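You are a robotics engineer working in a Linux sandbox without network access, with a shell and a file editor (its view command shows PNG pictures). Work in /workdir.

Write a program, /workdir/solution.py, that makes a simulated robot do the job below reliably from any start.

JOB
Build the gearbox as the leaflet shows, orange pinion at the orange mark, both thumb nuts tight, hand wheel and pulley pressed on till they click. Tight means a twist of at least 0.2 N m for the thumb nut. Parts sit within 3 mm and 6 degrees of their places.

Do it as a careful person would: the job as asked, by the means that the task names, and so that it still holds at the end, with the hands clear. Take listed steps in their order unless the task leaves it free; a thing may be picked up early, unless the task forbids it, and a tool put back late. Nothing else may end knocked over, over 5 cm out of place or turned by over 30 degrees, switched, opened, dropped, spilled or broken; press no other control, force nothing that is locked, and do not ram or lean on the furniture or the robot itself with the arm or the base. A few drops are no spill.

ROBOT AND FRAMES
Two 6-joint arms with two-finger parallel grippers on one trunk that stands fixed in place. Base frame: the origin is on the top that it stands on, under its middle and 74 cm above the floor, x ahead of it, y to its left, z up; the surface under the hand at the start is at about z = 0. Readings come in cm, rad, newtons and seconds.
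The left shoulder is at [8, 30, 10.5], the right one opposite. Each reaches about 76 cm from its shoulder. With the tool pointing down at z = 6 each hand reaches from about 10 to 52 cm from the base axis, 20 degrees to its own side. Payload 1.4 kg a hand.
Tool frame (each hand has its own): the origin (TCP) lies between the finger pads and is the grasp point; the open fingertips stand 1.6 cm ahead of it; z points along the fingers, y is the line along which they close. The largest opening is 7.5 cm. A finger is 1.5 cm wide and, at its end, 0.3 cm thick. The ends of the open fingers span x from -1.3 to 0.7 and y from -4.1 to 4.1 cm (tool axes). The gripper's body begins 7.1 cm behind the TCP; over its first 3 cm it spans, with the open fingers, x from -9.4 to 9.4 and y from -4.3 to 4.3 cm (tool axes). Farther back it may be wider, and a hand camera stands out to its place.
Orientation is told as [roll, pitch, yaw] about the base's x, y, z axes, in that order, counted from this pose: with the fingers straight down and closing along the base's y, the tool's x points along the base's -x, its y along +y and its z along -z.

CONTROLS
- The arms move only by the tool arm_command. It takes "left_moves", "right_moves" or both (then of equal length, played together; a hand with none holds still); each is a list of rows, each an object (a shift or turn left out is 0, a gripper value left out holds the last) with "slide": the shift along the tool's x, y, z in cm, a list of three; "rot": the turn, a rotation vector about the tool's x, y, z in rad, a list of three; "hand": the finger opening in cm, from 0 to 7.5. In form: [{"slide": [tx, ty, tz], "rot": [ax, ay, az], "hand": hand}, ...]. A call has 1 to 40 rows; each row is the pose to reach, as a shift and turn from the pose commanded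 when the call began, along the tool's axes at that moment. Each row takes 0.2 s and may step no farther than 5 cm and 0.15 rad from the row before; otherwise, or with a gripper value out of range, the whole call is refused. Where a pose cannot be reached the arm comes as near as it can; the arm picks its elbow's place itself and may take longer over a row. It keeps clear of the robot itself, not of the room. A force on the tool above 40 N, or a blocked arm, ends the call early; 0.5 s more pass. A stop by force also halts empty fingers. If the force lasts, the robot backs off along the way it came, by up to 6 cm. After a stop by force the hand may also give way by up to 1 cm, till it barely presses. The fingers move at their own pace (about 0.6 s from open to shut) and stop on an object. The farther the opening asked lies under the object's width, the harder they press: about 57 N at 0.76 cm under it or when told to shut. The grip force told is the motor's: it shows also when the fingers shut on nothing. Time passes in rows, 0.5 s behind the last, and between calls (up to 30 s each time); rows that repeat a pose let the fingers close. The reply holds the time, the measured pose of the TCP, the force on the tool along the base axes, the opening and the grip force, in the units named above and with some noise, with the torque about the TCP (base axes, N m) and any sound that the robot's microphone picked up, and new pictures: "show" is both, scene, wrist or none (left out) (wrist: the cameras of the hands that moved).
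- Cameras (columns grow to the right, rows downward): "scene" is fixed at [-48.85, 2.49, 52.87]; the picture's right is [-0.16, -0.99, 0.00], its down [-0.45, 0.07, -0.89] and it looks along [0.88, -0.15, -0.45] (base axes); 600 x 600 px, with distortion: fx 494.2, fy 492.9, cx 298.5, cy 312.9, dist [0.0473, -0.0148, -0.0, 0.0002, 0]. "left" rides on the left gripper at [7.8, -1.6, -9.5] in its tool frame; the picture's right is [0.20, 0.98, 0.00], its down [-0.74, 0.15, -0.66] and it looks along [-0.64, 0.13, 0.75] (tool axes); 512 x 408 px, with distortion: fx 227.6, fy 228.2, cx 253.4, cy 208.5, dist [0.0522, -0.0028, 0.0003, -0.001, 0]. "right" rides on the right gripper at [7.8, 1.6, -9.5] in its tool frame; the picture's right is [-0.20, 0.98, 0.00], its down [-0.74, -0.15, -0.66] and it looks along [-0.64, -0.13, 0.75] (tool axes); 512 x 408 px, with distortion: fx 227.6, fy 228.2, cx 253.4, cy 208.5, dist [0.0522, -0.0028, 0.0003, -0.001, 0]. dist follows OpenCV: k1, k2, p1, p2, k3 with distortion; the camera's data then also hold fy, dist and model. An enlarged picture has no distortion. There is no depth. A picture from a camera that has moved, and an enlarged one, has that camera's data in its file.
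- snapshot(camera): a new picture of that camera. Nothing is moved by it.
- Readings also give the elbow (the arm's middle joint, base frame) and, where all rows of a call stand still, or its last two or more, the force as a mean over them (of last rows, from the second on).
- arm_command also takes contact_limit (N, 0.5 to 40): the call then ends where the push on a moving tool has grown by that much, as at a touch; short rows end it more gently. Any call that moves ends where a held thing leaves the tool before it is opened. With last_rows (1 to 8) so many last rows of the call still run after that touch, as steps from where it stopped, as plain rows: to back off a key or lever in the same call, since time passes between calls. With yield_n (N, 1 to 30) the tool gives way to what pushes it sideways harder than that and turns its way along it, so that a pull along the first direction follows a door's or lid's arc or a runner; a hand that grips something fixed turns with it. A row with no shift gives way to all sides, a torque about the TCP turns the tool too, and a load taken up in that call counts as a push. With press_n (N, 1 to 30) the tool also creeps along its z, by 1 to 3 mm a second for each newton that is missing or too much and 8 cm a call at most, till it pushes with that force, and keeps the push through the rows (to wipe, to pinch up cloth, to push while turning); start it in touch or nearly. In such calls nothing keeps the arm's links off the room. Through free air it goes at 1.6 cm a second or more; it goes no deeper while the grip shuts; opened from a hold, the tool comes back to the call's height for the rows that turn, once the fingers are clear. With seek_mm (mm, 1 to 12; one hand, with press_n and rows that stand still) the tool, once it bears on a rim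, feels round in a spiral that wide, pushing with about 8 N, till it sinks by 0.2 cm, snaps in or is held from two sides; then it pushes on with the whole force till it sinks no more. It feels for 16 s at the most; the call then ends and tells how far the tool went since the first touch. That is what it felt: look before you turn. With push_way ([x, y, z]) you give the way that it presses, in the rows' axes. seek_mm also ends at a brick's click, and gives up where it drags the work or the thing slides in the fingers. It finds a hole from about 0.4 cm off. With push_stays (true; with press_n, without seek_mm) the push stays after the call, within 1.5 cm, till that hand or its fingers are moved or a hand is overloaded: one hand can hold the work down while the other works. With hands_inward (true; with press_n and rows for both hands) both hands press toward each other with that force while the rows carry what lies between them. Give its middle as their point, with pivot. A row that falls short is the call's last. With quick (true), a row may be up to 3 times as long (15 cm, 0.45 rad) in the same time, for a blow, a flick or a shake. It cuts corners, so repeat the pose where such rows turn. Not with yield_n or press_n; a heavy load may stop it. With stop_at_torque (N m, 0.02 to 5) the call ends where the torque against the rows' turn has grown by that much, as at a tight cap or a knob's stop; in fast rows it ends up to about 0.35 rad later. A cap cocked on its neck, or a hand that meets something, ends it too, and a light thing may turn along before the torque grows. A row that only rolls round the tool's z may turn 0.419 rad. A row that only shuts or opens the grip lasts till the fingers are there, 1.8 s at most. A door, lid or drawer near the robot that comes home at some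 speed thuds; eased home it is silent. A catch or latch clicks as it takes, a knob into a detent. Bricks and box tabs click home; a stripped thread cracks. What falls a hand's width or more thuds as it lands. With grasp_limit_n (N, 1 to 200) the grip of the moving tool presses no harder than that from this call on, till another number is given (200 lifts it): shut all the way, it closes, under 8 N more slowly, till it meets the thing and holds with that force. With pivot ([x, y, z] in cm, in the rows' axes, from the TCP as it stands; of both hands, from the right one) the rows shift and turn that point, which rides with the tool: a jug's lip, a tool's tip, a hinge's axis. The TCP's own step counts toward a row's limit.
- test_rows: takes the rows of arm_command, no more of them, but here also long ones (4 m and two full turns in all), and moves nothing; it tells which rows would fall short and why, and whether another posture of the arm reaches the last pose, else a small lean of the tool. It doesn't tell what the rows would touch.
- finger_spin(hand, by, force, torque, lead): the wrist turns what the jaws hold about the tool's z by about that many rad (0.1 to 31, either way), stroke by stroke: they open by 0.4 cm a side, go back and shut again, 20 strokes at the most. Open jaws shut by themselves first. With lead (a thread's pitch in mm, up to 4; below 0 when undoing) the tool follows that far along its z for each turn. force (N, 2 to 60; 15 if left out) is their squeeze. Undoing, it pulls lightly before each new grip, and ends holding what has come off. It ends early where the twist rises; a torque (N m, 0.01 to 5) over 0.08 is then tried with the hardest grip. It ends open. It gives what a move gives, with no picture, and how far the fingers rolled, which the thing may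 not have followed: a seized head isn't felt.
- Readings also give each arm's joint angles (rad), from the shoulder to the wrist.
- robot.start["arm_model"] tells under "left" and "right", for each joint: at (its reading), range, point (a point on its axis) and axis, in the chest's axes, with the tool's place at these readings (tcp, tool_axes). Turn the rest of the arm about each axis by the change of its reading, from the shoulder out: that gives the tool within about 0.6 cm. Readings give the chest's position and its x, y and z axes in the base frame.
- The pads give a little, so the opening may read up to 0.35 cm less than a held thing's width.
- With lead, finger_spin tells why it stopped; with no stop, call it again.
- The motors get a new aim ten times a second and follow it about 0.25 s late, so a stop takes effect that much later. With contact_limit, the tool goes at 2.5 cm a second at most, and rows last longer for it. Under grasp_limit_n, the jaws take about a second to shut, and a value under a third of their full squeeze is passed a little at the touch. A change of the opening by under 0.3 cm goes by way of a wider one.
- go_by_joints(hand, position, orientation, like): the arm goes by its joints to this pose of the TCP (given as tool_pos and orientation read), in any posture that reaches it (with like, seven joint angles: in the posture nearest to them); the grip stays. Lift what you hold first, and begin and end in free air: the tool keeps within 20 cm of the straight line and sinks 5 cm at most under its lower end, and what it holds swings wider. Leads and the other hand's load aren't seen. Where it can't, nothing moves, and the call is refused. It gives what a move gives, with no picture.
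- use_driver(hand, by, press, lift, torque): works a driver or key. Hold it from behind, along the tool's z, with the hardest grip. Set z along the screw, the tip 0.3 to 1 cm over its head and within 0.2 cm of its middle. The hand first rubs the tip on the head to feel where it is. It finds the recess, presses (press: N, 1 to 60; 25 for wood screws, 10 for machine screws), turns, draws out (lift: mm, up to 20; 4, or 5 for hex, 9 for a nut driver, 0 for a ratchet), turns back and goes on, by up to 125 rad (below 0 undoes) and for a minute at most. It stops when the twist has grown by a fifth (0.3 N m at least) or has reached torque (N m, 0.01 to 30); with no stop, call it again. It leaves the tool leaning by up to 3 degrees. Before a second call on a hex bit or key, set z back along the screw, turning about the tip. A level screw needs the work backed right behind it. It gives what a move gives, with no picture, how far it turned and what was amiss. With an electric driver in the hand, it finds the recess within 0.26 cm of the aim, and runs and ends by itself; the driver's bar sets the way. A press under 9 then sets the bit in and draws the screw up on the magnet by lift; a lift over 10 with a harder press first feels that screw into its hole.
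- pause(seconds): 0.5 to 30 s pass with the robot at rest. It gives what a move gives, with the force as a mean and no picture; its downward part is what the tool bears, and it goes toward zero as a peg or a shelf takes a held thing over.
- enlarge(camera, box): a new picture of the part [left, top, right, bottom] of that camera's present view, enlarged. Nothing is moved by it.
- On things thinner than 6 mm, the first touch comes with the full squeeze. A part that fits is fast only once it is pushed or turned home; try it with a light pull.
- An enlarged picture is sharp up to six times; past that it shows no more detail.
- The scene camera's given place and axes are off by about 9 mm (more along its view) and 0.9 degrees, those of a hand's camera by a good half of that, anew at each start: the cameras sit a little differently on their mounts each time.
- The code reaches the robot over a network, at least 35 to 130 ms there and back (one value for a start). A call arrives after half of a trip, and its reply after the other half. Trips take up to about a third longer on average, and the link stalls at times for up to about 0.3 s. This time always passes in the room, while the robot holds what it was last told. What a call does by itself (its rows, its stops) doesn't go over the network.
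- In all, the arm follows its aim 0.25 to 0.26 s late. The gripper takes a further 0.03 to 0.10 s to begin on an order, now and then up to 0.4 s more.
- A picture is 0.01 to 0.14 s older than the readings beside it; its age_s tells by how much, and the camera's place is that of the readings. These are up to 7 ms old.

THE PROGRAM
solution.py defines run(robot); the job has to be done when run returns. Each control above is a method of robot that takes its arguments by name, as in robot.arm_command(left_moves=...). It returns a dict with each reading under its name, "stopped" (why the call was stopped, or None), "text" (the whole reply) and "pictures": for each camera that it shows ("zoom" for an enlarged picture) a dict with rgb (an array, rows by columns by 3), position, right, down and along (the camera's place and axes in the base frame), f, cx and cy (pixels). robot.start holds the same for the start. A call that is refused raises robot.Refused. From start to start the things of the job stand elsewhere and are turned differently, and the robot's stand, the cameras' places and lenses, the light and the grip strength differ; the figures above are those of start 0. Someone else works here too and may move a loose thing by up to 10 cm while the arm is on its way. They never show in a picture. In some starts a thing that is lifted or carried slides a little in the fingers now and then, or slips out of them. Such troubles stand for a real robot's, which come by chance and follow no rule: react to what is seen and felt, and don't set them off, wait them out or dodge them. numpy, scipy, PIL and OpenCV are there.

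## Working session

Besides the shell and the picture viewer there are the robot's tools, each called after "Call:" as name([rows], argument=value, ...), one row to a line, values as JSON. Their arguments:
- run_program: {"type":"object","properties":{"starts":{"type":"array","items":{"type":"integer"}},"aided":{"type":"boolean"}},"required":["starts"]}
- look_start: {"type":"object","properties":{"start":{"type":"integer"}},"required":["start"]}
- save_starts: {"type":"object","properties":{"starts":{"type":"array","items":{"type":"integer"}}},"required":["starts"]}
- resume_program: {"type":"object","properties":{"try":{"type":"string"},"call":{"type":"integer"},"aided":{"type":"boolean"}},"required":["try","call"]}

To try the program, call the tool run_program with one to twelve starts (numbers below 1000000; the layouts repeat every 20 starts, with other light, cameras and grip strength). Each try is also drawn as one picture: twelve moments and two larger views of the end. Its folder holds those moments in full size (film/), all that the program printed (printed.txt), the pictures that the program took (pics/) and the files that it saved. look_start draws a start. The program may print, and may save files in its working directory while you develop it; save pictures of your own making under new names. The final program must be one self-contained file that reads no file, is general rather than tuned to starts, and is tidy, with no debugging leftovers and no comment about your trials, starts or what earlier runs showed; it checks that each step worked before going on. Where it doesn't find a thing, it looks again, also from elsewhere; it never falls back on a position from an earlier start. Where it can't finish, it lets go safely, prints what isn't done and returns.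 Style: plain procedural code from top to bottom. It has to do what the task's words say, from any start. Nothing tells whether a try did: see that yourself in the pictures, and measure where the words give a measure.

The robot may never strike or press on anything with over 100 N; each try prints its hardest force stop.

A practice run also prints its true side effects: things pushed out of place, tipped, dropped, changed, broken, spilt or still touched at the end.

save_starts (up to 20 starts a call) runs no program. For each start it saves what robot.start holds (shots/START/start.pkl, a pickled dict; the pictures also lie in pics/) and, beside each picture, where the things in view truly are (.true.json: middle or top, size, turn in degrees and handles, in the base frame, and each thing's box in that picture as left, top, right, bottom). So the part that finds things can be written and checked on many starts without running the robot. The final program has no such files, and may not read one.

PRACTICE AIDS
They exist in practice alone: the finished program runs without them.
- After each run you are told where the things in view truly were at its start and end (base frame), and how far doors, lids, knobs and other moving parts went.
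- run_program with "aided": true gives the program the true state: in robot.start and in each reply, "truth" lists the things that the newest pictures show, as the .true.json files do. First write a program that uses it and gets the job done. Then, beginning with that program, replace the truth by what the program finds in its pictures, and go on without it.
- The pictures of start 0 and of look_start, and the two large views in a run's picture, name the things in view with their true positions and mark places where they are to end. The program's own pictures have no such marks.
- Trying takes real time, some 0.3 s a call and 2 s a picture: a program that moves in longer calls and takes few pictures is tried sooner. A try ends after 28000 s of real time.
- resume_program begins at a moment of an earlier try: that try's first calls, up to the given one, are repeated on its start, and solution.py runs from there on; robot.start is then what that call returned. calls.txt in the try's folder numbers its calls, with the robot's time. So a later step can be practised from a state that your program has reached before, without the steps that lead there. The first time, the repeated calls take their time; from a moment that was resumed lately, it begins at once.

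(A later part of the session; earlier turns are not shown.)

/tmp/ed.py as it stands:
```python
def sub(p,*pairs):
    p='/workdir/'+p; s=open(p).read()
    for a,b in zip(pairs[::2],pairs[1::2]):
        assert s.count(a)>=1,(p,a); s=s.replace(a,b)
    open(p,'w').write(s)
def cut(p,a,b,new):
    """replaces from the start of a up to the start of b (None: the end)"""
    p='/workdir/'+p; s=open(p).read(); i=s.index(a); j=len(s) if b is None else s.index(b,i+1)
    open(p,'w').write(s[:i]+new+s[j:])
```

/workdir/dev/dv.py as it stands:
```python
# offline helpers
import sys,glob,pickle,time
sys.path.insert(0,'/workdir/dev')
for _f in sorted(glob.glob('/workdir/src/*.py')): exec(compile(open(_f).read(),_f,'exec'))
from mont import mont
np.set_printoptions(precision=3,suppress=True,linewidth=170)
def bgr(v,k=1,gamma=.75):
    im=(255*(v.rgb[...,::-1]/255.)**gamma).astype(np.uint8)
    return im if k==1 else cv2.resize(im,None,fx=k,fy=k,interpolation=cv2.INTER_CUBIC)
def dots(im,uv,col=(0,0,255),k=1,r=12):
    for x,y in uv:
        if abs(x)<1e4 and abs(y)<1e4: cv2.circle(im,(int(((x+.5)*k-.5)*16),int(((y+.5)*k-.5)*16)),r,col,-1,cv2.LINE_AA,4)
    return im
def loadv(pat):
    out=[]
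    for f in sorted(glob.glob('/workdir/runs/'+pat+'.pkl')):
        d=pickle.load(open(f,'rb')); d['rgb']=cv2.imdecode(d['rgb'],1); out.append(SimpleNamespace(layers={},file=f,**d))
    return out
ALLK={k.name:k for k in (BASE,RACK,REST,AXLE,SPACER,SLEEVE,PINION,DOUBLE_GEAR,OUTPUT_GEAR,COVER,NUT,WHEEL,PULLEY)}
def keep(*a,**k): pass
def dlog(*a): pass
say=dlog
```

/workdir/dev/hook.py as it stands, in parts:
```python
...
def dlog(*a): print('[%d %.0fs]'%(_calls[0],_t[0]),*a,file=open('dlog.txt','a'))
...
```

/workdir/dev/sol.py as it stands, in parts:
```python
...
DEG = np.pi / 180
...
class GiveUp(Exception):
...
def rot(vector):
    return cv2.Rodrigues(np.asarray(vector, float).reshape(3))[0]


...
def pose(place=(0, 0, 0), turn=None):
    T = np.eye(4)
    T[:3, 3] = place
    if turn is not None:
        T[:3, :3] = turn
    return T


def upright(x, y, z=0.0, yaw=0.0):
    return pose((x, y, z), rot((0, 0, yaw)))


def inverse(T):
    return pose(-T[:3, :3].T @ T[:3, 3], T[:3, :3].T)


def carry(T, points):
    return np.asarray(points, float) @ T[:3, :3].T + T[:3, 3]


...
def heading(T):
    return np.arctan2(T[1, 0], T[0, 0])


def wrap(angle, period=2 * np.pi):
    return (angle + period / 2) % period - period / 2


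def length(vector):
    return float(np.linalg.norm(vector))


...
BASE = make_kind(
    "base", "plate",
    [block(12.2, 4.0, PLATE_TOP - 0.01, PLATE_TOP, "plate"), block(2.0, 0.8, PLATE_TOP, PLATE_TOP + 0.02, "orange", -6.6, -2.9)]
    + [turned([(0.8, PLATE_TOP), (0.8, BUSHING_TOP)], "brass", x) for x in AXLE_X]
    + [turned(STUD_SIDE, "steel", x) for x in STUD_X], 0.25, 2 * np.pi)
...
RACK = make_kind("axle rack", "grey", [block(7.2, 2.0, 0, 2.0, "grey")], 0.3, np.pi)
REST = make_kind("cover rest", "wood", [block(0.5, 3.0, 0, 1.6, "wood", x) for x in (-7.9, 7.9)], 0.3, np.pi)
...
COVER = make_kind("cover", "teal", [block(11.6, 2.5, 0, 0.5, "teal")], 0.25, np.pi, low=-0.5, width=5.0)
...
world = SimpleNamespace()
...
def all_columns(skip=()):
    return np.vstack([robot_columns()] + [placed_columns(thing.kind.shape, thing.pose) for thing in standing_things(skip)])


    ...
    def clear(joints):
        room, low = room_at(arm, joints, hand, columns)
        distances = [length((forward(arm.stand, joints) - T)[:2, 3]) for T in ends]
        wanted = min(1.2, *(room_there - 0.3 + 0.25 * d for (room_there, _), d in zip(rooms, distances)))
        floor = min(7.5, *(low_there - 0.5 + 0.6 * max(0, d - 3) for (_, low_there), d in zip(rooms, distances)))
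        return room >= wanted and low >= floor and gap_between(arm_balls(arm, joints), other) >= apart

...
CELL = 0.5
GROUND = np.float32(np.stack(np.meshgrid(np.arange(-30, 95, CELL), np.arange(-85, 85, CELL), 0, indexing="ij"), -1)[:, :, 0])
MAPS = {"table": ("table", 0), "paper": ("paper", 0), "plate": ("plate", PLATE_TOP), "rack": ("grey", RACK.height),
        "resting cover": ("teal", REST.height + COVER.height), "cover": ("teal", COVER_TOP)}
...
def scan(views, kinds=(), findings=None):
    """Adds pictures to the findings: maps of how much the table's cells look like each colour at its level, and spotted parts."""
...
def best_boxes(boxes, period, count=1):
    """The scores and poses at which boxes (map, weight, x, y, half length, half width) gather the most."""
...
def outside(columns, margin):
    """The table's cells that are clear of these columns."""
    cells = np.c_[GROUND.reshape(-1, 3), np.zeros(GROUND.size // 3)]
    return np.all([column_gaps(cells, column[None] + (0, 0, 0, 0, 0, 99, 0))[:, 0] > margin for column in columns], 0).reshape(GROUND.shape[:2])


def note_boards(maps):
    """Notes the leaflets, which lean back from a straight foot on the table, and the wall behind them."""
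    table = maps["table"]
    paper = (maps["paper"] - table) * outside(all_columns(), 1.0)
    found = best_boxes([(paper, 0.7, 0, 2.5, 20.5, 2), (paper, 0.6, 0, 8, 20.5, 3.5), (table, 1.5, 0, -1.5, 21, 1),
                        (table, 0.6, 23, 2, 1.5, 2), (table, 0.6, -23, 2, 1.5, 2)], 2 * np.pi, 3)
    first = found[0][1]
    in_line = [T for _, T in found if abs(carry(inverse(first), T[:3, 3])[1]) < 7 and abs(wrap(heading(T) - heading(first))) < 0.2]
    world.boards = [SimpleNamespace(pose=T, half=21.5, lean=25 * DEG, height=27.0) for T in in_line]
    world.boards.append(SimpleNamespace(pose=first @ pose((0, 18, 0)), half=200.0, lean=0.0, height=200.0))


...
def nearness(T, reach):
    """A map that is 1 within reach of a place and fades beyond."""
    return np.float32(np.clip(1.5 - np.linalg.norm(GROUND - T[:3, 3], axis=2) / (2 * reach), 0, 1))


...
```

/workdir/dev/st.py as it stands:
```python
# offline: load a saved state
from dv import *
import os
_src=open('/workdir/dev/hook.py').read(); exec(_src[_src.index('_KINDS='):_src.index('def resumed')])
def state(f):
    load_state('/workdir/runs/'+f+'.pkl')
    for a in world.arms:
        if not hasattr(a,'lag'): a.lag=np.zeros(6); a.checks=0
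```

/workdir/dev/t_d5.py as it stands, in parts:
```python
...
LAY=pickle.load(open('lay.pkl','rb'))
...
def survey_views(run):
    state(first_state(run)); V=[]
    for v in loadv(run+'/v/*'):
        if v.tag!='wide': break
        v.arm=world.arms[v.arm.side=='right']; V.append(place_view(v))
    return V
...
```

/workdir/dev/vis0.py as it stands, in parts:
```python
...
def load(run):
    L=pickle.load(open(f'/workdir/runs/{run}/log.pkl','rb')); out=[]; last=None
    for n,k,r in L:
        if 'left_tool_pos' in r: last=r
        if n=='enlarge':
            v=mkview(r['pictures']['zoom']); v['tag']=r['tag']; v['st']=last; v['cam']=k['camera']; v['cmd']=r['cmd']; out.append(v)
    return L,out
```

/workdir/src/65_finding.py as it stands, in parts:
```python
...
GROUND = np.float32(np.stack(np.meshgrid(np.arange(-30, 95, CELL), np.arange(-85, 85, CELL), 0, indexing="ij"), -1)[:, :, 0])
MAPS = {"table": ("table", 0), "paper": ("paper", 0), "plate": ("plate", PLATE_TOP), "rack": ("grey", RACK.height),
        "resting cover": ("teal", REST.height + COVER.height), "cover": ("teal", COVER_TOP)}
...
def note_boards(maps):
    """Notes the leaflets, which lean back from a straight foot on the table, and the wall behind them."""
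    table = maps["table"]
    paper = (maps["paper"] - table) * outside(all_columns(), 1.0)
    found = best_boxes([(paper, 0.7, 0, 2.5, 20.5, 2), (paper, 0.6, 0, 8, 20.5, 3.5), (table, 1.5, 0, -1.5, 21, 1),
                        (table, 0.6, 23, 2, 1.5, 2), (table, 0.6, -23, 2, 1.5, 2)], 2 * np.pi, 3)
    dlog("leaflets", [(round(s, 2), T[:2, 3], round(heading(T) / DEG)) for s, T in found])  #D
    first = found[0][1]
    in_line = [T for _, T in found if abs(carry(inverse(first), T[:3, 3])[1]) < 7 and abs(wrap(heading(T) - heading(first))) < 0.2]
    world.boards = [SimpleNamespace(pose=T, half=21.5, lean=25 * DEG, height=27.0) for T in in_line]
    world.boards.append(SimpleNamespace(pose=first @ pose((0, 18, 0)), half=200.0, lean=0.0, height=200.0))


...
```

```bash
cd /workdir/dev; cat > t_f3.py <<'E'
from st import *
import sol as S
D=pickle.load(open('/tmp/maps.pkl','rb'))
D['027_start77']['boards']=[upright(53.5,-13.5,0,-np.pi/2)]
def allb(boxes):
    size, middle, found = 400, np.array(GROUND.shape[1::-1]) / 2, []
    for yaw in np.arange(0, 2*np.pi, 2.5 * DEG):
        turn, total = rot((0, 0, -yaw))[:2, :2], 0
        for image, weight, x, y, half_x, half_y in boxes:
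            warp = np.c_[turn, middle + turn @ (np.array([y, x]) / CELL - size / 2)]
            turned_map = cv2.warpAffine(image, warp, (size, size), flags=cv2.WARP_INVERSE_MAP | cv2.INTER_LINEAR)
            total = total + weight * cv2.blur(turned_map, (int(half_y / CELL) * 2 + 1, int(half_x / CELL) * 2 + 1))
        for _ in range(5):
            _, score, _, spot = cv2.minMaxLoc(total)
            cv2.circle(total, spot, int(12 / CELL), -9, -1)
            y, x = (middle + turn @ (np.array(spot) - size / 2)) * CELL + GROUND[0, 0, 1::-1]
            found.append((score, upright(x, y, 0, yaw)))
    return sorted(found,key=lambda e:-e[0])
def variants(m,cols):
    free=outside(cols,1.0); table=m['table']; paper=(m['paper']-table)*free
    A=[(paper, 0.7, 0, 2.5, 20.5, 2), (paper, 0.6, 0, 8, 20.5, 3.5), (table, 1.5, 0, -1.5, 21, 1),(table, 0.6, 23, 2, 1.5, 2), (table, 0.6, -23, 2, 1.5, 2)]
    t=np.where(free,table,0.8).astype(np.float32); p=np.minimum(m['paper']*free,0.7)-t
    B=[(p, 1.0, 0, 2, 20.5, 1.5), (p, 0.5, 0, 8, 20.5, 3.5), (t, 1.5, 0, -1.5, 21, 1),(t, 0.8, 23, 2, 1.5, 2), (t, 0.8, -23, 2, 1.5, 2)]
    e=(np.minimum(m['paper']*free,0.8)-t).astype(np.float32)
    C=[(e, 1.0, 0, 1.5, 20.5, 1), (e, 0.6, 0, 7, 20.5, 4), (e, -1.2, 0, -1, 21, 0.5),(t, 0.8, 23, 2, 1.5, 2), (t, 0.8, -23, 2, 1.5, 2)]
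    return dict(A=A,B=B,C=C)
for run,d in D.items():
    T0=min(d['boards'],key=lambda T:abs(carry(inverse(T),d['base'][:3,3])[0])); line=run
    for cn in ('bc','cols'):
      for name,boxes in variants(d['maps'],d[cn]).items():
        f=allb(boxes)
        near=lambda T:length((T-T0)[:2,3])<8 and abs(wrap(heading(T)-heading(T0)))<0.15
        inl=lambda T:abs(carry(inverse(T0),T[:3,3])[1])<7 and abs(wrap(heading(T)-heading(T0)))<0.25
        tr=max([s for s,T in f if near(T)],default=0); ph=max([s for s,T in f if not inl(T)])
        line+='  %s %.2f %+.2f'%(name,tr,tr-ph)
      line+=' |'
    print(line,flush=True)
E
timeout 560 python3 t_f3.py
```

```text
022_start63  A 3.14 +0.34  B 3.26 +0.34  C 2.73 +0.69 |  A 3.14 +0.34  B 3.26 +0.34  C 2.73 +0.69 |
022_start64  A 2.97 +0.31  B 3.17 +0.34  C 2.82 +0.66 |  A 2.97 +0.31  B 3.19 +0.31  C 2.82 +0.63 |
022_start65  A 3.13 +0.46  B 3.24 +0.42  C 2.71 +0.70 |  A 3.13 +0.46  B 3.24 +0.43  C 2.71 +0.69 |
022_start66  A 2.88 +0.41  B 3.01 +0.32  C 2.68 +0.87 |  A 2.88 +0.41  B 3.01 +0.32  C 2.68 +0.78 |
022_start67  A 2.95 +0.41  B 3.07 +0.36  C 2.68 +0.70 |  A 2.95 +0.40  B 3.07 +0.36  C 2.68 +0.65 |
022_start68  A 2.79 +0.37  B 2.95 +0.35  C 2.66 +0.67 |  A 2.79 +0.25  B 2.95 +0.37  C 2.66 +0.59 |
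022_start69  A 2.90 +0.38  B 3.06 +0.32  C 2.67 +0.73 |  A 2.90 +0.36  B 3.06 +0.32  C 2.67 +0.63 |
022_start70  A 3.09 +0.39  B 3.20 +0.37  C 2.71 +0.67 |  A 3.09 +0.39  B 3.20 +0.37  C 2.71 +0.64 |
027_start71  A 2.61 +0.19  B 2.82 +0.21  C 2.50 +0.55 |  A 2.61 +0.07  B 2.84 +0.24  C 2.51 +0.46 |
027_start72  A 2.76 +0.20  B 2.92 +0.29  C 2.62 +0.62 |  A 2.76 +0.19  B 2.95 +0.30  C 2.62 +0.56 |
027_start73  A 2.98 +0.36  B 3.19 +0.38  C 2.81 +0.80 |  A 2.98 +0.36  B 3.19 +0.38  C 2.81 +0.73 |
027_start74  A 2.92 +0.34  B 3.09 +0.32  C 2.72 +0.68 |  A 2.92 +0.34  B 3.09 +0.32  C 2.72 +0.66 |
027_start75  A 2.87 +0.29  B 3.02 +0.34  C 2.70 +0.72 |  A 2.87 +0.29  B 3.02 +0.30  C 2.70 +0.65 |
027_start77  A 2.43 -0.03  B 2.61 +0.02  C 2.30 +0.37 |  A 2.43 -0.04  B 2.64 +0.04  C 2.32 +0.24 |
027_start78  A 2.91 +0.41  B 3.07 +0.35  C 2.69 +0.71 |  A 2.91 +0.41  B 3.07 +0.34  C 2.69 +0.70 |
027_start79  A 2.61 -0.00  B 2.78 -0.02  C 2.56 +0.55 |  A 2.61 -0.00  B 2.78 -0.02  C 2.56 +0.51 |
019_start60  A 2.93 +0.43  B 3.07 +0.39  C 2.76 +0.79 |  A 2.93 +0.42  B 3.07 +0.39  C 2.76 +0.73 |
019_start61  A 2.77 +0.30  B 2.91 +0.23  C 2.64 +0.70 |  A 2.77 +0.26  B 2.91 +0.23  C 2.64 +0.62 |
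019_start62  A 3.11 +0.44  B 3.26 +0.42  C 2.78 +0.72 |  A 3.11 +0.44  B 3.26 +0.42  C 2.78 +0.73 |
```

```bash
cd /workdir; cat > /tmp/e.py <<'E'
exec(open('/workdir/dev/ed.py').read())
cut('src/65_finding.py','    table = maps["table"]\n','    dlog("leaflets"','''    free = outside(all_columns(), 1.0)
    table = np.where(free, maps["table"], np.float32(0.8))
    paper = np.minimum(maps["paper"] * free, 0.8) - table
    found = best_boxes([(paper, 1.0, 0, 1.5, 20.5, 1), (paper, 0.6, 0, 7, 20.5, 4), (paper, -1.2, 0, -1, 21, 0.5),
                        (table, 0.8, 23, 2, 1.5, 2), (table, 0.8, -23, 2, 1.5, 2),
                        (nearness(world.base.pose, 18), 0.4 * (world.base.state != "lost"), 0, -25, 1, 1)], 2 * np.pi, 3)
''')
E
cat dev/ed.py; python3 /tmp/e.py; sed -n '/^def note_boards/,/^def things_of/p' src/65_finding.py; python3 dev/build.py dev/hook.py; cd dev; cat > t_f4.py <<'E'
from t_d5 import *
import sol as S
for run in ['022_start%d'%s for s in range(63,71)]+['027_start%d'%s for s in (71,72,73,74,75,77,78,79)]+['019_start60','019_start61','019_start62']:
    V=survey_views(run); L=LAY[int(run[-2:])%20]
    ax=np.array([v['centre'][:2] for v in L.values() if v['name']=='steel axle']); ax=ax[np.linalg.norm(ax-world.rack.pose[:2,3],axis=1)<9]
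    c=ax.mean(0) if len(ax)==4 else None
    if c is None: print(run,len(ax)); continue
    MAPS.clear(); MAPS.update({'table':('table',0),'paper':('paper',0)}); MAPS.update({z:('grey',z) for z in (2.0,1.5,1.0,0.5)})
    F=scan(V); line=run+' %s'%np.round(c,0)
    cols=all_columns([t for t in world.things if t.kind not in (BASE,COVER,REST)])
    for z in (2.0,1.5,1.0,0.5):
        maps=F.maps
        grey = (maps[z] - 0.15 * maps["paper"]) * outside(cols, 0.5)
        found = best_boxes([(grey, 1.6, 0, 0, 7, 1.5), (grey, -0.6, 0, 0, 9, 3.5), (maps["table"], 0.5, 0, 0, 11, 5.5),(nearness(world.base.pose, 30), 0.4, 0, 0, 1, 1)], np.pi, 2)
        line+=' | %.2f %5.1f %5.1f'%(found[0][0],*(found[0][1][:2,3]-c))
    print(line,flush=True)
E
timeout 560 python3 t_f4.py
```

```text
def sub(p,*pairs):
    p='/workdir/'+p; s=open(p).read()
    for a,b in zip(pairs[::2],pairs[1::2]):
        assert s.count(a)>=1,(p,a); s=s.replace(a,b)
    open(p,'w').write(s)
def cut(p,a,b,new):
    """replaces from the start of a up to the start of b (None: the end)"""
    p='/workdir/'+p; s=open(p).read(); i=s.index(a); j=len(s) if b is None else s.index(b,i+1)
    open(p,'w').write(s[:i]+new+s[j:])
def note_boards(maps):
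    """Notes the leaflets, which lean back from a straight foot on the table, and the wall behind them."""
    free = outside(all_columns(), 1.0)
    table = np.where(free, maps["table"], np.float32(0.8))
    paper = np.minimum(maps["paper"] * free, 0.8) - table
    found = best_boxes([(paper, 1.0, 0, 1.5, 20.5, 1), (paper, 0.6, 0, 7, 20.5, 4), (paper, -1.2, 0, -1, 21, 0.5),
                        (table, 0.8, 23, 2, 1.5, 2), (table, 0.8, -23, 2, 1.5, 2),
                        (nearness(world.base.pose, 18), 0.4 * (world.base.state != "lost"), 0, -25, 1, 1)], 2 * np.pi, 3)
    dlog("leaflets", [(round(s, 2), T[:2, 3], round(heading(T) / DEG)) for s, T in found])  #D
    first = found[0][1]
    in_line = [T for _, T in found if abs(carry(inverse(first), T[:3, 3])[1]) < 7 and abs(wrap(heading(T) - heading(first))) < 0.2]
    world.boards = [SimpleNamespace(pose=T, half=21.5, lean=25 * DEG, height=27.0) for T in in_line]
    world.boards.append(SimpleNamespace(pose=first @ pose((0, 18, 0)), half=200.0, lean=0.0, height=200.0))


def things_of(kind, state):
2179 lines
022_start63 [21. 13.] | 1.78  -0.0  -0.7 | 1.83   0.2  -0.5 | 1.84  -0.0  -0.7 | 1.84  -0.0  -0.7
022_start64 [37. 26.] | 1.73  -0.9   0.1 | 1.76  -0.4  -0.0 | 1.79  -0.3   0.0 | 1.80  -0.3   0.0
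022_start65 [22.  7.] | 1.83  -0.1  -0.4 | 1.86  -0.1  -0.4 | 1.86  -0.0  -0.5 | 1.86  -0.0  -0.5
022_start66 [44. 33.] | 1.70  -1.8  -0.6 | 1.75  -1.1   0.0 | 1.79  -1.1   0.0 | 1.82  -0.6   0.3
022_start67 [39. 38.] | 1.73  -1.6  -0.4 | 1.78  -1.1   0.1 | 1.81  -0.8  -0.1 | 1.82  -0.4   0.2
022_start68 [45. 25.] | 1.75  -1.7  -0.2 | 1.80  -1.3  -0.1 | 1.83  -0.9   0.0 | 1.85  -0.5  -0.1
022_start69 [42. 38.] | 1.64  -1.3  -1.0 | 1.70  -1.0  -1.1 | 1.75  -0.7  -0.7 | 1.78  -0.3  -0.2
022_start70 [21.  9.] | 1.85   0.2  -0.0 | 1.87   0.1  -0.2 | 1.86   0.1  -0.2 | 1.86   0.1  -0.2
027_start71 [40. 29.] | 1.69  -1.1  -0.0 | 1.75  -0.9  -0.1 | 1.78  -0.7   0.0 | 1.80  -0.4  -0.1
027_start72 [21.  8.] | 1.84  -0.0  -0.1 | 1.85   0.3  -0.5 | 1.84   0.3  -0.5 | 1.82   0.3  -0.5
027_start73 [46. 10.] | 1.77  -2.0  -0.1 | 1.78  -1.5  -0.1 | 1.77  -0.9  -0.5 | 1.76  -0.3  -0.4
027_start74 [48. 24.] | 1.67  -1.7  -0.4 | 1.70  -0.8  -0.0 | 1.72  -0.3  -0.1 | 1.72   0.4   0.3
027_start75 [42. 16.] | 1.81  -0.9  -0.7 | 1.84  -0.9  -0.3 | 1.85  -0.4  -0.2 | 1.86  -0.4  -0.2
027_start77 [43. 11.] | 1.79  -1.7   0.1 | 1.83  -1.3  -0.2 | 1.84  -1.2  -0.4 | 1.86  -0.7   0.1
027_start78 [41. 22.] | 1.82  -1.6  -0.2 | 1.86  -1.1  -0.1 | 1.88  -0.6  -0.1 | 1.88  -0.5   0.0
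027_start79 [42. 53.] | 1.65  -1.1  -1.3 | 1.68  -0.6  -0.9 | 1.69  -0.1  -0.5 | 1.70   0.4  -0.5
019_start60 [19. 10.] | 1.83   0.1  -0.1 | 1.83   0.1  -0.1 | 1.81   0.4  -0.4 | 1.79   0.4  -0.4
019_start61 [41. 35.] | 1.72  -1.4  -0.3 | 1.75  -1.0  -0.3 | 1.77  -0.5   0.2 | 1.79  -0.5   0.2
019_start62 [19.  9.] | 1.88  -0.1  -0.4 | 1.88  -0.1  -0.4 | 1.87  -0.1  -0.5 | 1.86   0.3  -0.8
```

```bash
cd /workdir; python3 - <<'E'
exec(open('/workdir/dev/ed.py').read())
sub('src/65_finding.py','"rack": ("grey", RACK.height)','"rack": ("grey", 0.5)')
E
grep -v '^\[[0-9 s]*\]   *\(held\|base\|hover\|entered\|axle found\)' runs/027_start73/dlog.txt | sed -n '24,75p' | cut -c1-170; cat runs/027_start73/printed.txt | head -20 | cut -c1-200; cat dev/hook.py
```

```text
[66 106s] == axle 1 cpu 21
[66 106s] pick axle right cost 1.4 lean 12 [44.5  4.6  0.4]
[69 129s]   rack found 0.19/195 moved mm [16.72  5.2  -0.17]
[71 131s]   rack found 0.10/186 moved mm [21.26 -0.08 -0.37]
[71 131s] ! axle 1: the axle is not where it was
[77 142s] rack [(1.82, array([45.66, 10.19]), 95), (0.43, array([ 71.89, -32.39]), 112)]
[77 142s] pick axle right cost 1.9 lean 18 [46.13  4.81  0.4 ]
[80 152s]   rack found 0.75/404 moved mm [11.43  0.99  3.1 ]
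[80 152s]   stand axle found 0.76/91 match 1.00 moved mm [ 0.33  0.02 -0.  ] z 0.66
[83 156s]   rack found 0.80/223 moved mm [2.99 3.08 2.51]
[83 156s]   stand axle found 0.68/90 match 1.00 moved mm [0.22 0.38 0.01] z 0.89
[83 156s] ! axle 1: a pose is out of reach
[87 163s] pick axle right cost 2.0 lean 18 [47.65  5.25  0.89]
[89 171s]   rack found 0.77/166 moved mm [-2.07 -2.63  0.57]
[89 171s]   stand axle found 0.48/42 match 1.00 moved mm [-0.87 -0.59 -0.02] z 0.99
[92 175s]   rack found 0.33/135 moved mm [-1.63  0.28 -1.88]
[92 175s]   stand axle found 0.19/63 match 1.00 moved mm [ 1.54  0.94 -0.02] z 0.82
[94 182s]   near grip, off mm [-29.65  -2.52 -11.28] F [2.9, 0.7, 1.7]
[95 187s]   at grip, off mm [-1.76 -0.06 -5.09] F [-0.9, 0.4, -1.2]
[95 187s] ! axle 1: the fingers do not get round the axle
[99 194s] pick axle left cost 2.2 lean 24 [46.25 15.74  0.83]
[102 203s]   rack found 0.12/326 moved mm [-11.4    9.51  -3.18]
[104 205s]   rack found 0.13/272 moved mm [  8.14 -21.62   0.69]
[104 205s] ! axle 1: the axle is not where it was
[109 210s] rack [(1.81, array([44.35, 10.23]), 58), (0.48, array([ 77.7 , -47.68]), 122)]
[109 210s] pick axle right cost 1.1 lean 6 [41.42  5.68  0.4 ]
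[113 224s]   rack found 0.13/305 moved mm [-10.9   -6.28   0.15]
[115 226s]   rack found 0.13/324 moved mm [-9.09 -5.95  0.63]
[115 226s] ! axle 1: the axle is not where it was
[120 232s] rack [(1.45, array([43.56, 10.57]), 55), (0.59, array([ -1.87, -10.73]), 55)]
[120 232s] pick axle right cost 1.1 lean 12 [40.43  6.15  0.4 ]
[122 241s]   rack found 0.12/300 moved mm [ 10.92 -14.35  -0.84]
[124 242s]   rack found 0.05/349 moved mm [ -4.81 -37.02   0.06]
[124 242s] ! axle 1: the axle is not where it was
[130 253s] rack [(1.84, array([44.33, 10.49]), 60), (0.49, array([ 80.  , -50.37]), 122)]
[130 253s] pick axle right cost 1.2 lean 6 [41.59  5.82  0.4 ]
[133 264s]   rack found 0.11/193 moved mm [17.68  2.46 -0.75]
[135 265s]   rack found 0.11/204 moved mm [21.41  1.67 -0.38]
[135 265s] ! axle 1: the axle is not where it was
[141 272s] rack [(1.76, array([44.67, 10.4 ]), 55), (1.0, array([ 27.5, -58.5]), 90)]
[141 272s] pick axle right cost 1.3 lean 12 [41.53  5.98  0.4 ]
[143 279s]   rack found 0.11/426 moved mm [-4.17 -7.29 -0.78]
[145 281s]   rack found 0.13/390 moved mm [-15.89 -26.59  -0.32]
[145 281s] ! axle 1: the axle is not where it was
[151 292s] rack [(1.84, array([44.33, 10.49]), 60), (0.5, array([ 79.53, -50.61]), 130)]
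[151 292s] pick axle right cost 1.3 lean 12 [41.59  5.82  0.4 ]
[154 302s]   rack found 0.19/250 moved mm [ 7.5  10.94 -0.46]
[156 304s]   rack found 0.10/350 moved mm [-26.02  -0.37  -0.27]
[156 304s] ! axle 1: the axle is not where it was
[160 311s] cpu 57
[71 131s] ! axle 1: the axle is not where it was
[83 156s] ! axle 1: a pose is out of reach
[95 187s] ! axle 1: the fingers do not get round the axle
[104 205s] ! axle 1: the axle is not where it was
[115 226s] ! axle 1: the axle is not where it was
[124 242s] ! axle 1: the axle is not where it was
[135 265s] ! axle 1: the axle is not where it was
[145 281s] ! axle 1: the axle is not where it was
[156 304s] ! axle 1: the axle is not where it was
Stopped: axle 1: the axle is not where it was
Not done: axle 1, axle 2, axle 3, axle 4, spacer on axle 3, lower spacer on axle 4, upper spacer on axle 4, pinion, double gear on axle 2, double gear on axle 3, spacer on axle 2, output gear, sleeve 
[160 311s] cpu 57
# ---- dev only
import pickle, time, os, sys
np.set_printoptions(precision=2,suppress=True,linewidth=200)
_n=[0]; _calls=[0]; _t=[0]
def say(*a): print('[%d %.0fs]'%(_calls[0],_t[0]),*a,flush=True)
def dlog(*a): print('[%d %.0fs]'%(_calls[0],_t[0]),*a,file=open('dlog.txt','a'))
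class Tap:
    def __init__(s,r): s.r=r; s.Refused=r.Refused; s.start=r.start
    def __getattr__(s,name):
        f=getattr(s.r,name)
        def g(**k):
            r=f(**k); _calls[0]+=1; _t[0]=r.get('time',_t[0]); world.last=r
            odd=[l for l in r.get('text','').split('\n') if l.strip() and not l.startswith(('stops so far','left_','right_','time','chest','left joints','right joints'))]
            if odd and name!='enlarge': dlog('   !!',odd)
            if r.get('truth'): world.truth=r['truth']
            return r
        return g
def keep(view,tag,**extra):
    """saves a view with its calibration for offline work"""
    os.makedirs('v',exist_ok=True); d={k:v for k,v in vars(view).items() if k not in('arm','layers')}
    d['arm']=SimpleNamespace(side=view.arm.side,table=view.arm.table,errors=view.arm.errors.copy(),mount=view.arm.mount,lens=view.arm.lens)
    d.update(extra,tag=tag); _n[0]+=1
    d['rgb']=cv2.imencode('.png',np.uint8(view.rgb))[1]
    pickle.dump(d,open('v/%04d_%s.pkl'%(_n[0],tag.replace(' ','_')),'wb'))
_say=say
def say(*a): _say(*a); dlog(*a)
_KINDS=(BASE,RACK,REST,AXLE,SPACER,SLEEVE,PINION,DOUBLE_GEAR,OUTPUT_GEAR,COVER,NUT,WHEEL,PULLEY)
class _P(pickle.Pickler):
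    def persistent_id(s,o):
        for k in _KINDS:
            if o is k: return k.name
class _U(pickle.Unpickler):
    def persistent_load(s,n): return [k for k in _KINDS if k.name==n][0]
def save_state():
    d={k:v for k,v in vars(world).items() if k not in('robot','last','truth','maps')}
    _P(open('state%d.pkl'%_calls[0],'wb')).dump(d)
    if not os.path.exists('maps.pkl'): pickle.dump({'table':world.maps['table']},open('maps.pkl','wb'))
def load_state(f):
    vars(world).update(_U(open(f,'rb')).load()); world.maps=pickle.load(open(os.path.dirname(f)+'/maps.pkl','rb'))
def resumed(robot):
    if robot.start['time']<1: return False
    f=open('/workdir/dev/resume.txt').read().strip(); load_state('/workdir/runs/'+f); _calls[0]=int(f.split('state')[1][:-4]); note_readings(robot.start); return True
_make_arm=make_arm
def make_arm(side,start): return _make_arm(side,start) if start['time']<1 else None
def note_follow(arm,way,touching):
    print(_calls[0],arm.side[0]=='l' and 1 or 0,int(touching),*np.round(np.r_[np.concatenate(world.before),arm.q,way,arm.aim],5),file=open('moves.txt','a'))
_load_state=load_state
def load_state(f):
    _load_state(f)
    for t in world.things:
        l,_,r=np.linalg.svd(t.pose[:3,:3]); t.pose=pose(t.pose[:3,3],l@r)
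    for a in world.arms:
        if not hasattr(a,'lag'): a.lag=np.zeros(6); a.checks=0
def note_short(arm,aims,reply):
    import re
    m=re.search(r'as far as the arm can: row (\d+)',reply['text'])
    if m:
        a=aims[min(int(m.group(1)),len(aims))-1]; o=other_arm(arm); j=a+arm.errors[:6]
        say('short',arm.side,'row',m.group(1),'of',len(aims),'aim',a/DEG,'other',o.q/DEG,'tool',forward(arm.nominal,a)[:3,3],'gap %.1f'%arm.gap,'body %.1f'%body_gap(arm,j,hand_balls(arm,arm.gap)),'apart %.1f'%gap_between(arm_balls(arm,j),arm_balls(o,true_joints(o))))
```

```bash
cd /workdir; grep -n "JOINT_LOW\|JOINT_HIGH" src/10_geometry.py | head; sed -n '/^def backward/,$p' src/10_geometry.py; python3 - <<'E'
import numpy as np
np.set_printoptions(precision=1,suppress=True,linewidth=200)
M=np.loadtxt('/workdir/runs/027_start73/moves.txt')
for r in M[(M[:,0]>=79)&(M[:,0]<=96)]:
    print(int(r[0]),'q',np.degrees(r[21:27]),'aim-q',np.degrees(r[33:39]-r[21:27]))
E
grep -n '!!' runs/027_start73/dlog.txt | cut -c1-300 | head -5
```

```text
86:JOINT_LOW = np.array([-2.5, -1.0, -1.2, -3.0, -1.3, -2.0])
87:JOINT_HIGH = np.array([2.5, 1.9, 1.35, -0.075, 1.3, 2.0])
132:    return q is not None and bool(np.all(q > JOINT_LOW + margin) and np.all(q < JOINT_HIGH - margin))
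def backward(stand, T):
    """The joint angles for a tool pose, or None beyond the arm's length."""
    T = inverse(stand) @ T
    wrist = carry(T, WRIST_IN_TOOL)
    swing = np.arctan2(wrist[1], wrist[0])
    M = rot((0, 0, -swing)) @ T[:3, :3] @ DOWN
    pitch, roll, spin = np.arctan2(M[0, 2], M[2, 2]), np.arcsin(np.clip(M[1, 2], -1, 1)), -np.arctan2(M[1, 0], M[1, 1])
    out, up = np.hypot(wrist[0], wrist[1]) + 7.4 * np.sin(pitch) - 2, wrist[2] + 7.4 * np.cos(pitch) - 10.5
    upper, lower = 26.4, np.hypot(24.5, 6)
    cosine = (out * out + up * up - upper * upper - lower * lower) / (2 * upper * lower)
    if abs(cosine) > 1:
        return None
    bend = np.arccos(cosine)
    shoulder = np.arctan2(out, up) - np.arctan2(lower * np.sin(bend), upper + lower * cosine)
    elbow = bend - np.arctan2(24.5, 6)
    return np.array([swing, shoulder, elbow, pitch - shoulder - elbow, roll, spin])


def within_limits(q, margin=0.0):
    return q is not None and bool(np.all(q > JOINT_LOW + margin) and np.all(q < JOINT_HIGH - margin))


def weight_torques(q):
    links = link_poses(np.eye(4), q)
    axes, points = joint_lines(links)
    torques = np.zeros(6)
    for link, centre, mass in LINK_MASSES:
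        lever = carry(links[link], centre) - points[:link + 1]
        torques[:link + 1] += 0.0981 * mass * (axes[:link + 1, 1] * lever[:, 0] - axes[:link + 1, 0] * lever[:, 1])
    return torques


def tool_turn(yaw, lean=0.0, roll=0.0):
    """Fingers down, the camera behind them as seen along yaw, the tips swung ahead by lean."""
    return rot((0, 0, yaw)) @ rot((0, -lean, 0)) @ rot((roll, 0, 0)) @ DOWN
79 q [ 40.6  47.1 -44.  -29.3  -6.3 -10.7] aim-q [ 0.5  1.3 -1.4 -0.4 -0.4 -0.8]
81 q [ 39.7  51.8 -52.6 -25.5  -6.5 -11.8] aim-q [-0.3  1.3 -2.   1.8 -0.6 -0.4]
82 q [ 39.7  62.7 -62.9 -18.3  -6.8 -11.2] aim-q [-0.3  0.9 -3.2  1.6 -0.2  0.5]
87 q [ 39.9  53.2 -59.2 -21.1  -6.6 -11.2] aim-q [-0.1  0.7  1.4 -0.3 -0.  -0. ]
88 q [ 29.9  59.5 -62.   -9.5 -19.5 108.2] aim-q [-0.3  0.4 -0.5  3.9 -0.9  0.9]
90 q [ 29.8  55.6 -54.5  -6.7 -20.  108.4] aim-q [-0.3 -0.4 -1.2 -1.2 -0.4  0.5]
91 q [ 29.4  51.6 -42.8 -17.6 -22.1 107.5] aim-q [ 0.   0.8  1.6 -3.6  1.7 -0. ]
93 q [ 29.2  53.3 -42.  -29.6 -17.1 110.3] aim-q [ 1.5  0.5  2.5  7.1 -2.  -1.2]
94 q [ 31.3  54.1 -38.6 -17.1 -21.9 107. ] aim-q [-0.6 -2.3  0.3 -5.   1.6  0.7]
95 q [ 30.5  54.  -40.4 -21.6 -18.4 108.2] aim-q [-0.8 -2.1  0.4 -2.1 -0.8  0.9]
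```

```bash
cd /workdir; for r in runs/018_* runs/019_* runs/02[0-7]_*; do n=$(grep -c '== ' $r/dlog.txt 2>/dev/null); echo "$(basename $r) steps $n: $(grep -h 'left the tool\|slipped\|\] slid' $r/printed.txt | cut -c1-90 | tr '\n' ';')"; done 2>/dev/null | cut -c1-420
```

```text
018_start40 steps : 
018_start41 steps : 
018_start42 steps : 
018_start43 steps : 
018_start44 steps : 
018_start45 steps : 
018_start46 steps : 
018_start50 steps : 
018_start53 steps : 
018_start55 steps : 
018_start56 steps 0: 
018_start59 steps : 
019_start60 steps 15: 
019_start61 steps 3: 
019_start62 steps 14: 
020_start60 steps : 
021_start60 steps 0: 
022_start63 steps 16: 
022_start64 steps 11: 
022_start65 steps 11: [163 281s] slid spacer [-2.61 -0.65 -6.4 ] [-0.   11.14];
022_start66 steps 16: [377 632s] slid sleeve [-0.32  0.15  1.79] [0.26 2.06];
022_start67 steps 16: [114 210s] slid axle [-3.75  0.18  2.53] [ 0.22 -1.44];
022_start68 steps 16: 
022_start69 steps 16: 
022_start70 steps 11: 
023_start68 steps 1: 
024_start68 steps 4: 
025_start4 steps : 
026_start4 steps : 
027_start71 steps 19: 
027_start72 steps 15: [447 785s] ! cover: the hand was stopped: stopped in row 5 (right hand): the held thing le;
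027_start73 steps 1: 
027_start74 steps 19: 
027_start75 steps 19: [243 433s] slid spacer [-1.78 -0.93 -7.  ] [-0.03  8.39];[277 482s] slid spacer [ 0.62  0.12 -0.37] [0.06 3.16];
027_start77 steps 7: 
027_start78 steps 19: 
027_start79 steps 5: [179 304s] slid spacer [-1.63  0.38 -8.73] [-0.04  8.82];
```

```bash
cd /workdir; grep -n "== spacer on axle 2" -A28 runs/027_start75/dlog.txt | cut -c1-175; ls runs/027_start75/v | grep -n -i "axle_2" | tr '\n' ' '
```

```text
368:[410 711s] == spacer on axle 2 cpu 65
369-[410 711s] pick spacer left cost 2.3 lean 18 [36.67 28.55  0.  ]
370-[412 715s]   stand spacer found 0.99/80 match 0.95 moved mm [-5.19  3.87  3.23] z 0.32
371-[415 718s]   stand spacer found 1.00/76 match 0.95 moved mm [-1.82 -0.53  0.96] z 0.42
372-[417 721s]   at grip, off mm [ 0.85 -0.03 -0.02] F [-0.1, -0.3, 3.2]
373-[418 722s]   shut: gap 1.47 grip N 57.5
374-[422 734s]   held spacer found 0.97/30 wide 0.97 moved mm [-0.47  0.12 -0.04] wide [-0.02  0.04 -0.59] [0.02 0.67] gap 1.47
375-[422 734s]   base found 0.58/219 moved mm [-0.74  8.61 -4.94] turned -0.15
376-[422 734s]   axle found 0.40/67 tip off mm [ 0.7  -0.11  0.11]
377-[425 737s]   held spacer found 0.93/30 wide 0.97 moved mm [-0.56  0.19 -0.03] wide [-0.61  0.17 -0.09] [-0.05 -1.56] gap 1.47
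378-[425 737s]   base found 0.47/195 moved mm [0.88 2.58 3.78] turned 0.22
379-[425 737s]   axle found 0.33/69 tip off mm [0.36 0.11 0.04]
380-[425 737s]   hover miss mm [ 6.54 -5.99  6.8 ] tilt [-1.15  0.41]
381-[426 739s]   hover miss mm [1.43 0.97 2.93] tilt [-0.   -0.28]
382-[427 741s]   hover miss mm [-0.71  0.01  3.75] tilt [ 0.16 -0.27]
383-[429 746s]   entered mm [ 0.85 -0.84 -3.65] F [2.2, -3.3, 1.6]
384-[433 749s]   held spacer found 0.80/30 wide 0.77 moved mm [-0.52  0.14 -0.06] wide [-0.34  0.1  -0.39] [-0.03 -0.96] gap 1.47
385-[433 749s]   base found 0.44/189 moved mm [ 0.33 -1.44  0.14] turned 0.01
386-[433 749s]   axle found 0.32/66 tip off mm [ 0.02  0.15 -0.01]
387-[433 749s]   hover miss mm [1.8  0.72 9.12] tilt [-0.36  0.35]
388-[434 751s]   hover miss mm [-1.1  -0.12  9.13] tilt [-0.14  0.15]
389-[435 753s]   hover miss mm [ 0.22 -1.15  4.93] tilt [-0.26  0.13]
390-[437 757s]   entered mm [ 0.03  1.11 -8.76] F [3.7, -4.2, 1.7]
391-[438 759s]   home mm [-1.26  1.45 -0.03] F [1.5, 0.3, 5.3]
392-[442 763s]   base found 0.56/108 moved mm [0.03 4.11 0.72] turned -0.05
393-[442 763s]   seated spacer on axle 2 found 0.14/73 off mm [-0.73  0.87 -1.37]
394-[442 763s] == output gear cpu 66
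395-[442 763s] pick output gear right cost 0.6 lean 0 [ 32.25 -38.6    0.  ]
396-[444 766s]   stand output gear found 0.60/255 match 0.97 moved mm [ 1.1   1.89 -0.12] z -0.01
49:0049_seat_axle_2.pkl 50:0050_seat_axle_2.pkl 51:0051_seated_axle_2.pkl 96:0096_seat_double_gear_on_axle_2.pkl 97:0097_seat_double_gear_on_axle_2.pkl 98:0098_seated_double_gear_on_axle_2.pkl 106:0106_seat_spacer_on_axle_2.pkl 107:0107_seat_spacer_on_axle_2.pkl 109:0109_seat_spacer_on_axle_2.pkl 110:0110_seated_spacer_on_axle_2.pkl 
```

```bash
cd /workdir/dev; cat t_e1.py | head -30; ls ../runs/027_start75/v | sed -n '64,76p;104,110p' | tr '\n' ' '; grep -n "slid spacer" -B14 -A8 ../runs/027_start75/dlog.txt | sed -n 1,24p | cut -c1-170
```

```text
from dv import *
V=loadv(sys.argv[1]); a,b=int(sys.argv[2]),int(sys.argv[3]); V=V[a:b]; ims=[]
for v in V:
    im=bgr(v)
    if hasattr(v,'things') and len(sys.argv)>6:
        for n,T in v.things:
            if length(T[:2,3]-v.tool[:2,3])<22:
                dots(im,outline(v,ALLK[n].shape,T).pixels[::3])
    ims.append(cv2.resize(im,(512,408)))
mont(ims,'/tmp/a.png',int(sys.argv[4]),[v.file.split('/')[-1][:-4] for v in V],float(sys.argv[5]))
0064_seat_axle_4.pkl 0065_seated_axle_4.pkl 0066_stand_spacer.pkl 0067_stand_spacer.pkl 0068_seat_spacer_on_axle_3.pkl 0069_seat_spacer_on_axle_3.pkl 0070_blocked.pkl 0071_seat_spacer_on_axle_3.pkl 0072_blocked.pkl 0073_seat_spacer_on_axle_3.pkl 0074_blocked.pkl 0075_seat_spacer_on_axle_3.pkl 0076_blocked.pkl 0104_stand_spacer.pkl 0105_stand_spacer.pkl 0106_seat_spacer_on_axle_2.pkl 0107_seat_spacer_on_axle_2.pkl 0108_blocked.pkl 0109_seat_spacer_on_axle_2.pkl 0110_seated_spacer_on_axle_2.pkl 218-[221 391s]   hover miss mm [0.3  2.03 4.37] tilt [ 0.44 -0.3 ]
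219-[222 392s]   hover miss mm [-0.24 -1.85  6.8 ] tilt [-0.25  0.17]
220-[224 397s]   entered mm [ 0.5   0.52 -6.09] F [3.3, -2.5, 0.0]
221-[225 398s]   entered mm [  0.61   1.17 -13.7 ] F [1.5, -1.8, 1.8]
222-[226 400s]   home mm [ 1.49  0.33 -0.7 ] F [5.1, -5.6, 1.1]
223-[230 404s]   base found 0.86/207 moved mm [ 2.33 -1.98  1.29] turned -0.02
224-[230 404s]   seated axle 4 found 0.82/92 off mm [ 0.14 -0.01 -0.01]
225-[230 404s] == spacer on axle 3 cpu 47
226-[230 404s] pick spacer right cost 1.5 lean 0 [11.    5.95  0.  ]
227-[234 420s]   stand spacer found 1.00/86 match 0.83 moved mm [0.47 0.9  0.45] z 0.04
228-[237 423s]   stand spacer found 1.00/86 match 0.72 moved mm [-1.41  0.89  0.22] z 0.07
229-[239 426s]   at grip, off mm [-0.85 -0.62 -0.46] F [0.4, -0.9, 2.0]
230-[240 428s]   shut: gap 1.47 grip N 57.9
231-[243 433s]   held spacer found 0.43/35 wide 0.68 moved mm [0.59 0.17 0.13] wide [-1.78 -0.93 -7.  ] [-0.03  8.39] gap 1.47
232:[243 433s] slid spacer [-1.78 -0.93 -7.  ] [-0.03  8.39]
233-[243 433s]   base found 0.95/223 moved mm [-4.63  3.52 -1.01] turned 0.18
234-[243 433s]   axle found 0.77/83 tip off mm [ 0.14 -0.44 -0.07]
235-[246 437s]   held spacer found 0.68/28 wide 0.61 moved mm [-0.05  0.15 -0.14] wide [ 1.06  0.52 -1.17] [0.16 3.09] gap 1.47
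236-[246 437s]   base found 0.95/196 moved mm [ 0.27 -0.01 -0.34] turned -0.14
237-[246 437s]   axle found 0.52/58 tip off mm [-0.28  0.17 -0.04]
238-[246 437s]   hover miss mm [0.62 2.44 5.23] tilt [-0.64 -0.86]
239-[247 439s]   hover miss mm [-0.32  1.35  5.26] tilt [ 0.41 -0.12]
240-[248 441s]   hover miss mm [-0.36  0.36  5.69] tilt [-0.04 -0.16]
--
```

```bash
cd /workdir/dev; python3 t_e1.py '027_start75/v/01[01]*' 4 12 4 0.75 1
```

```text
(no output)
```

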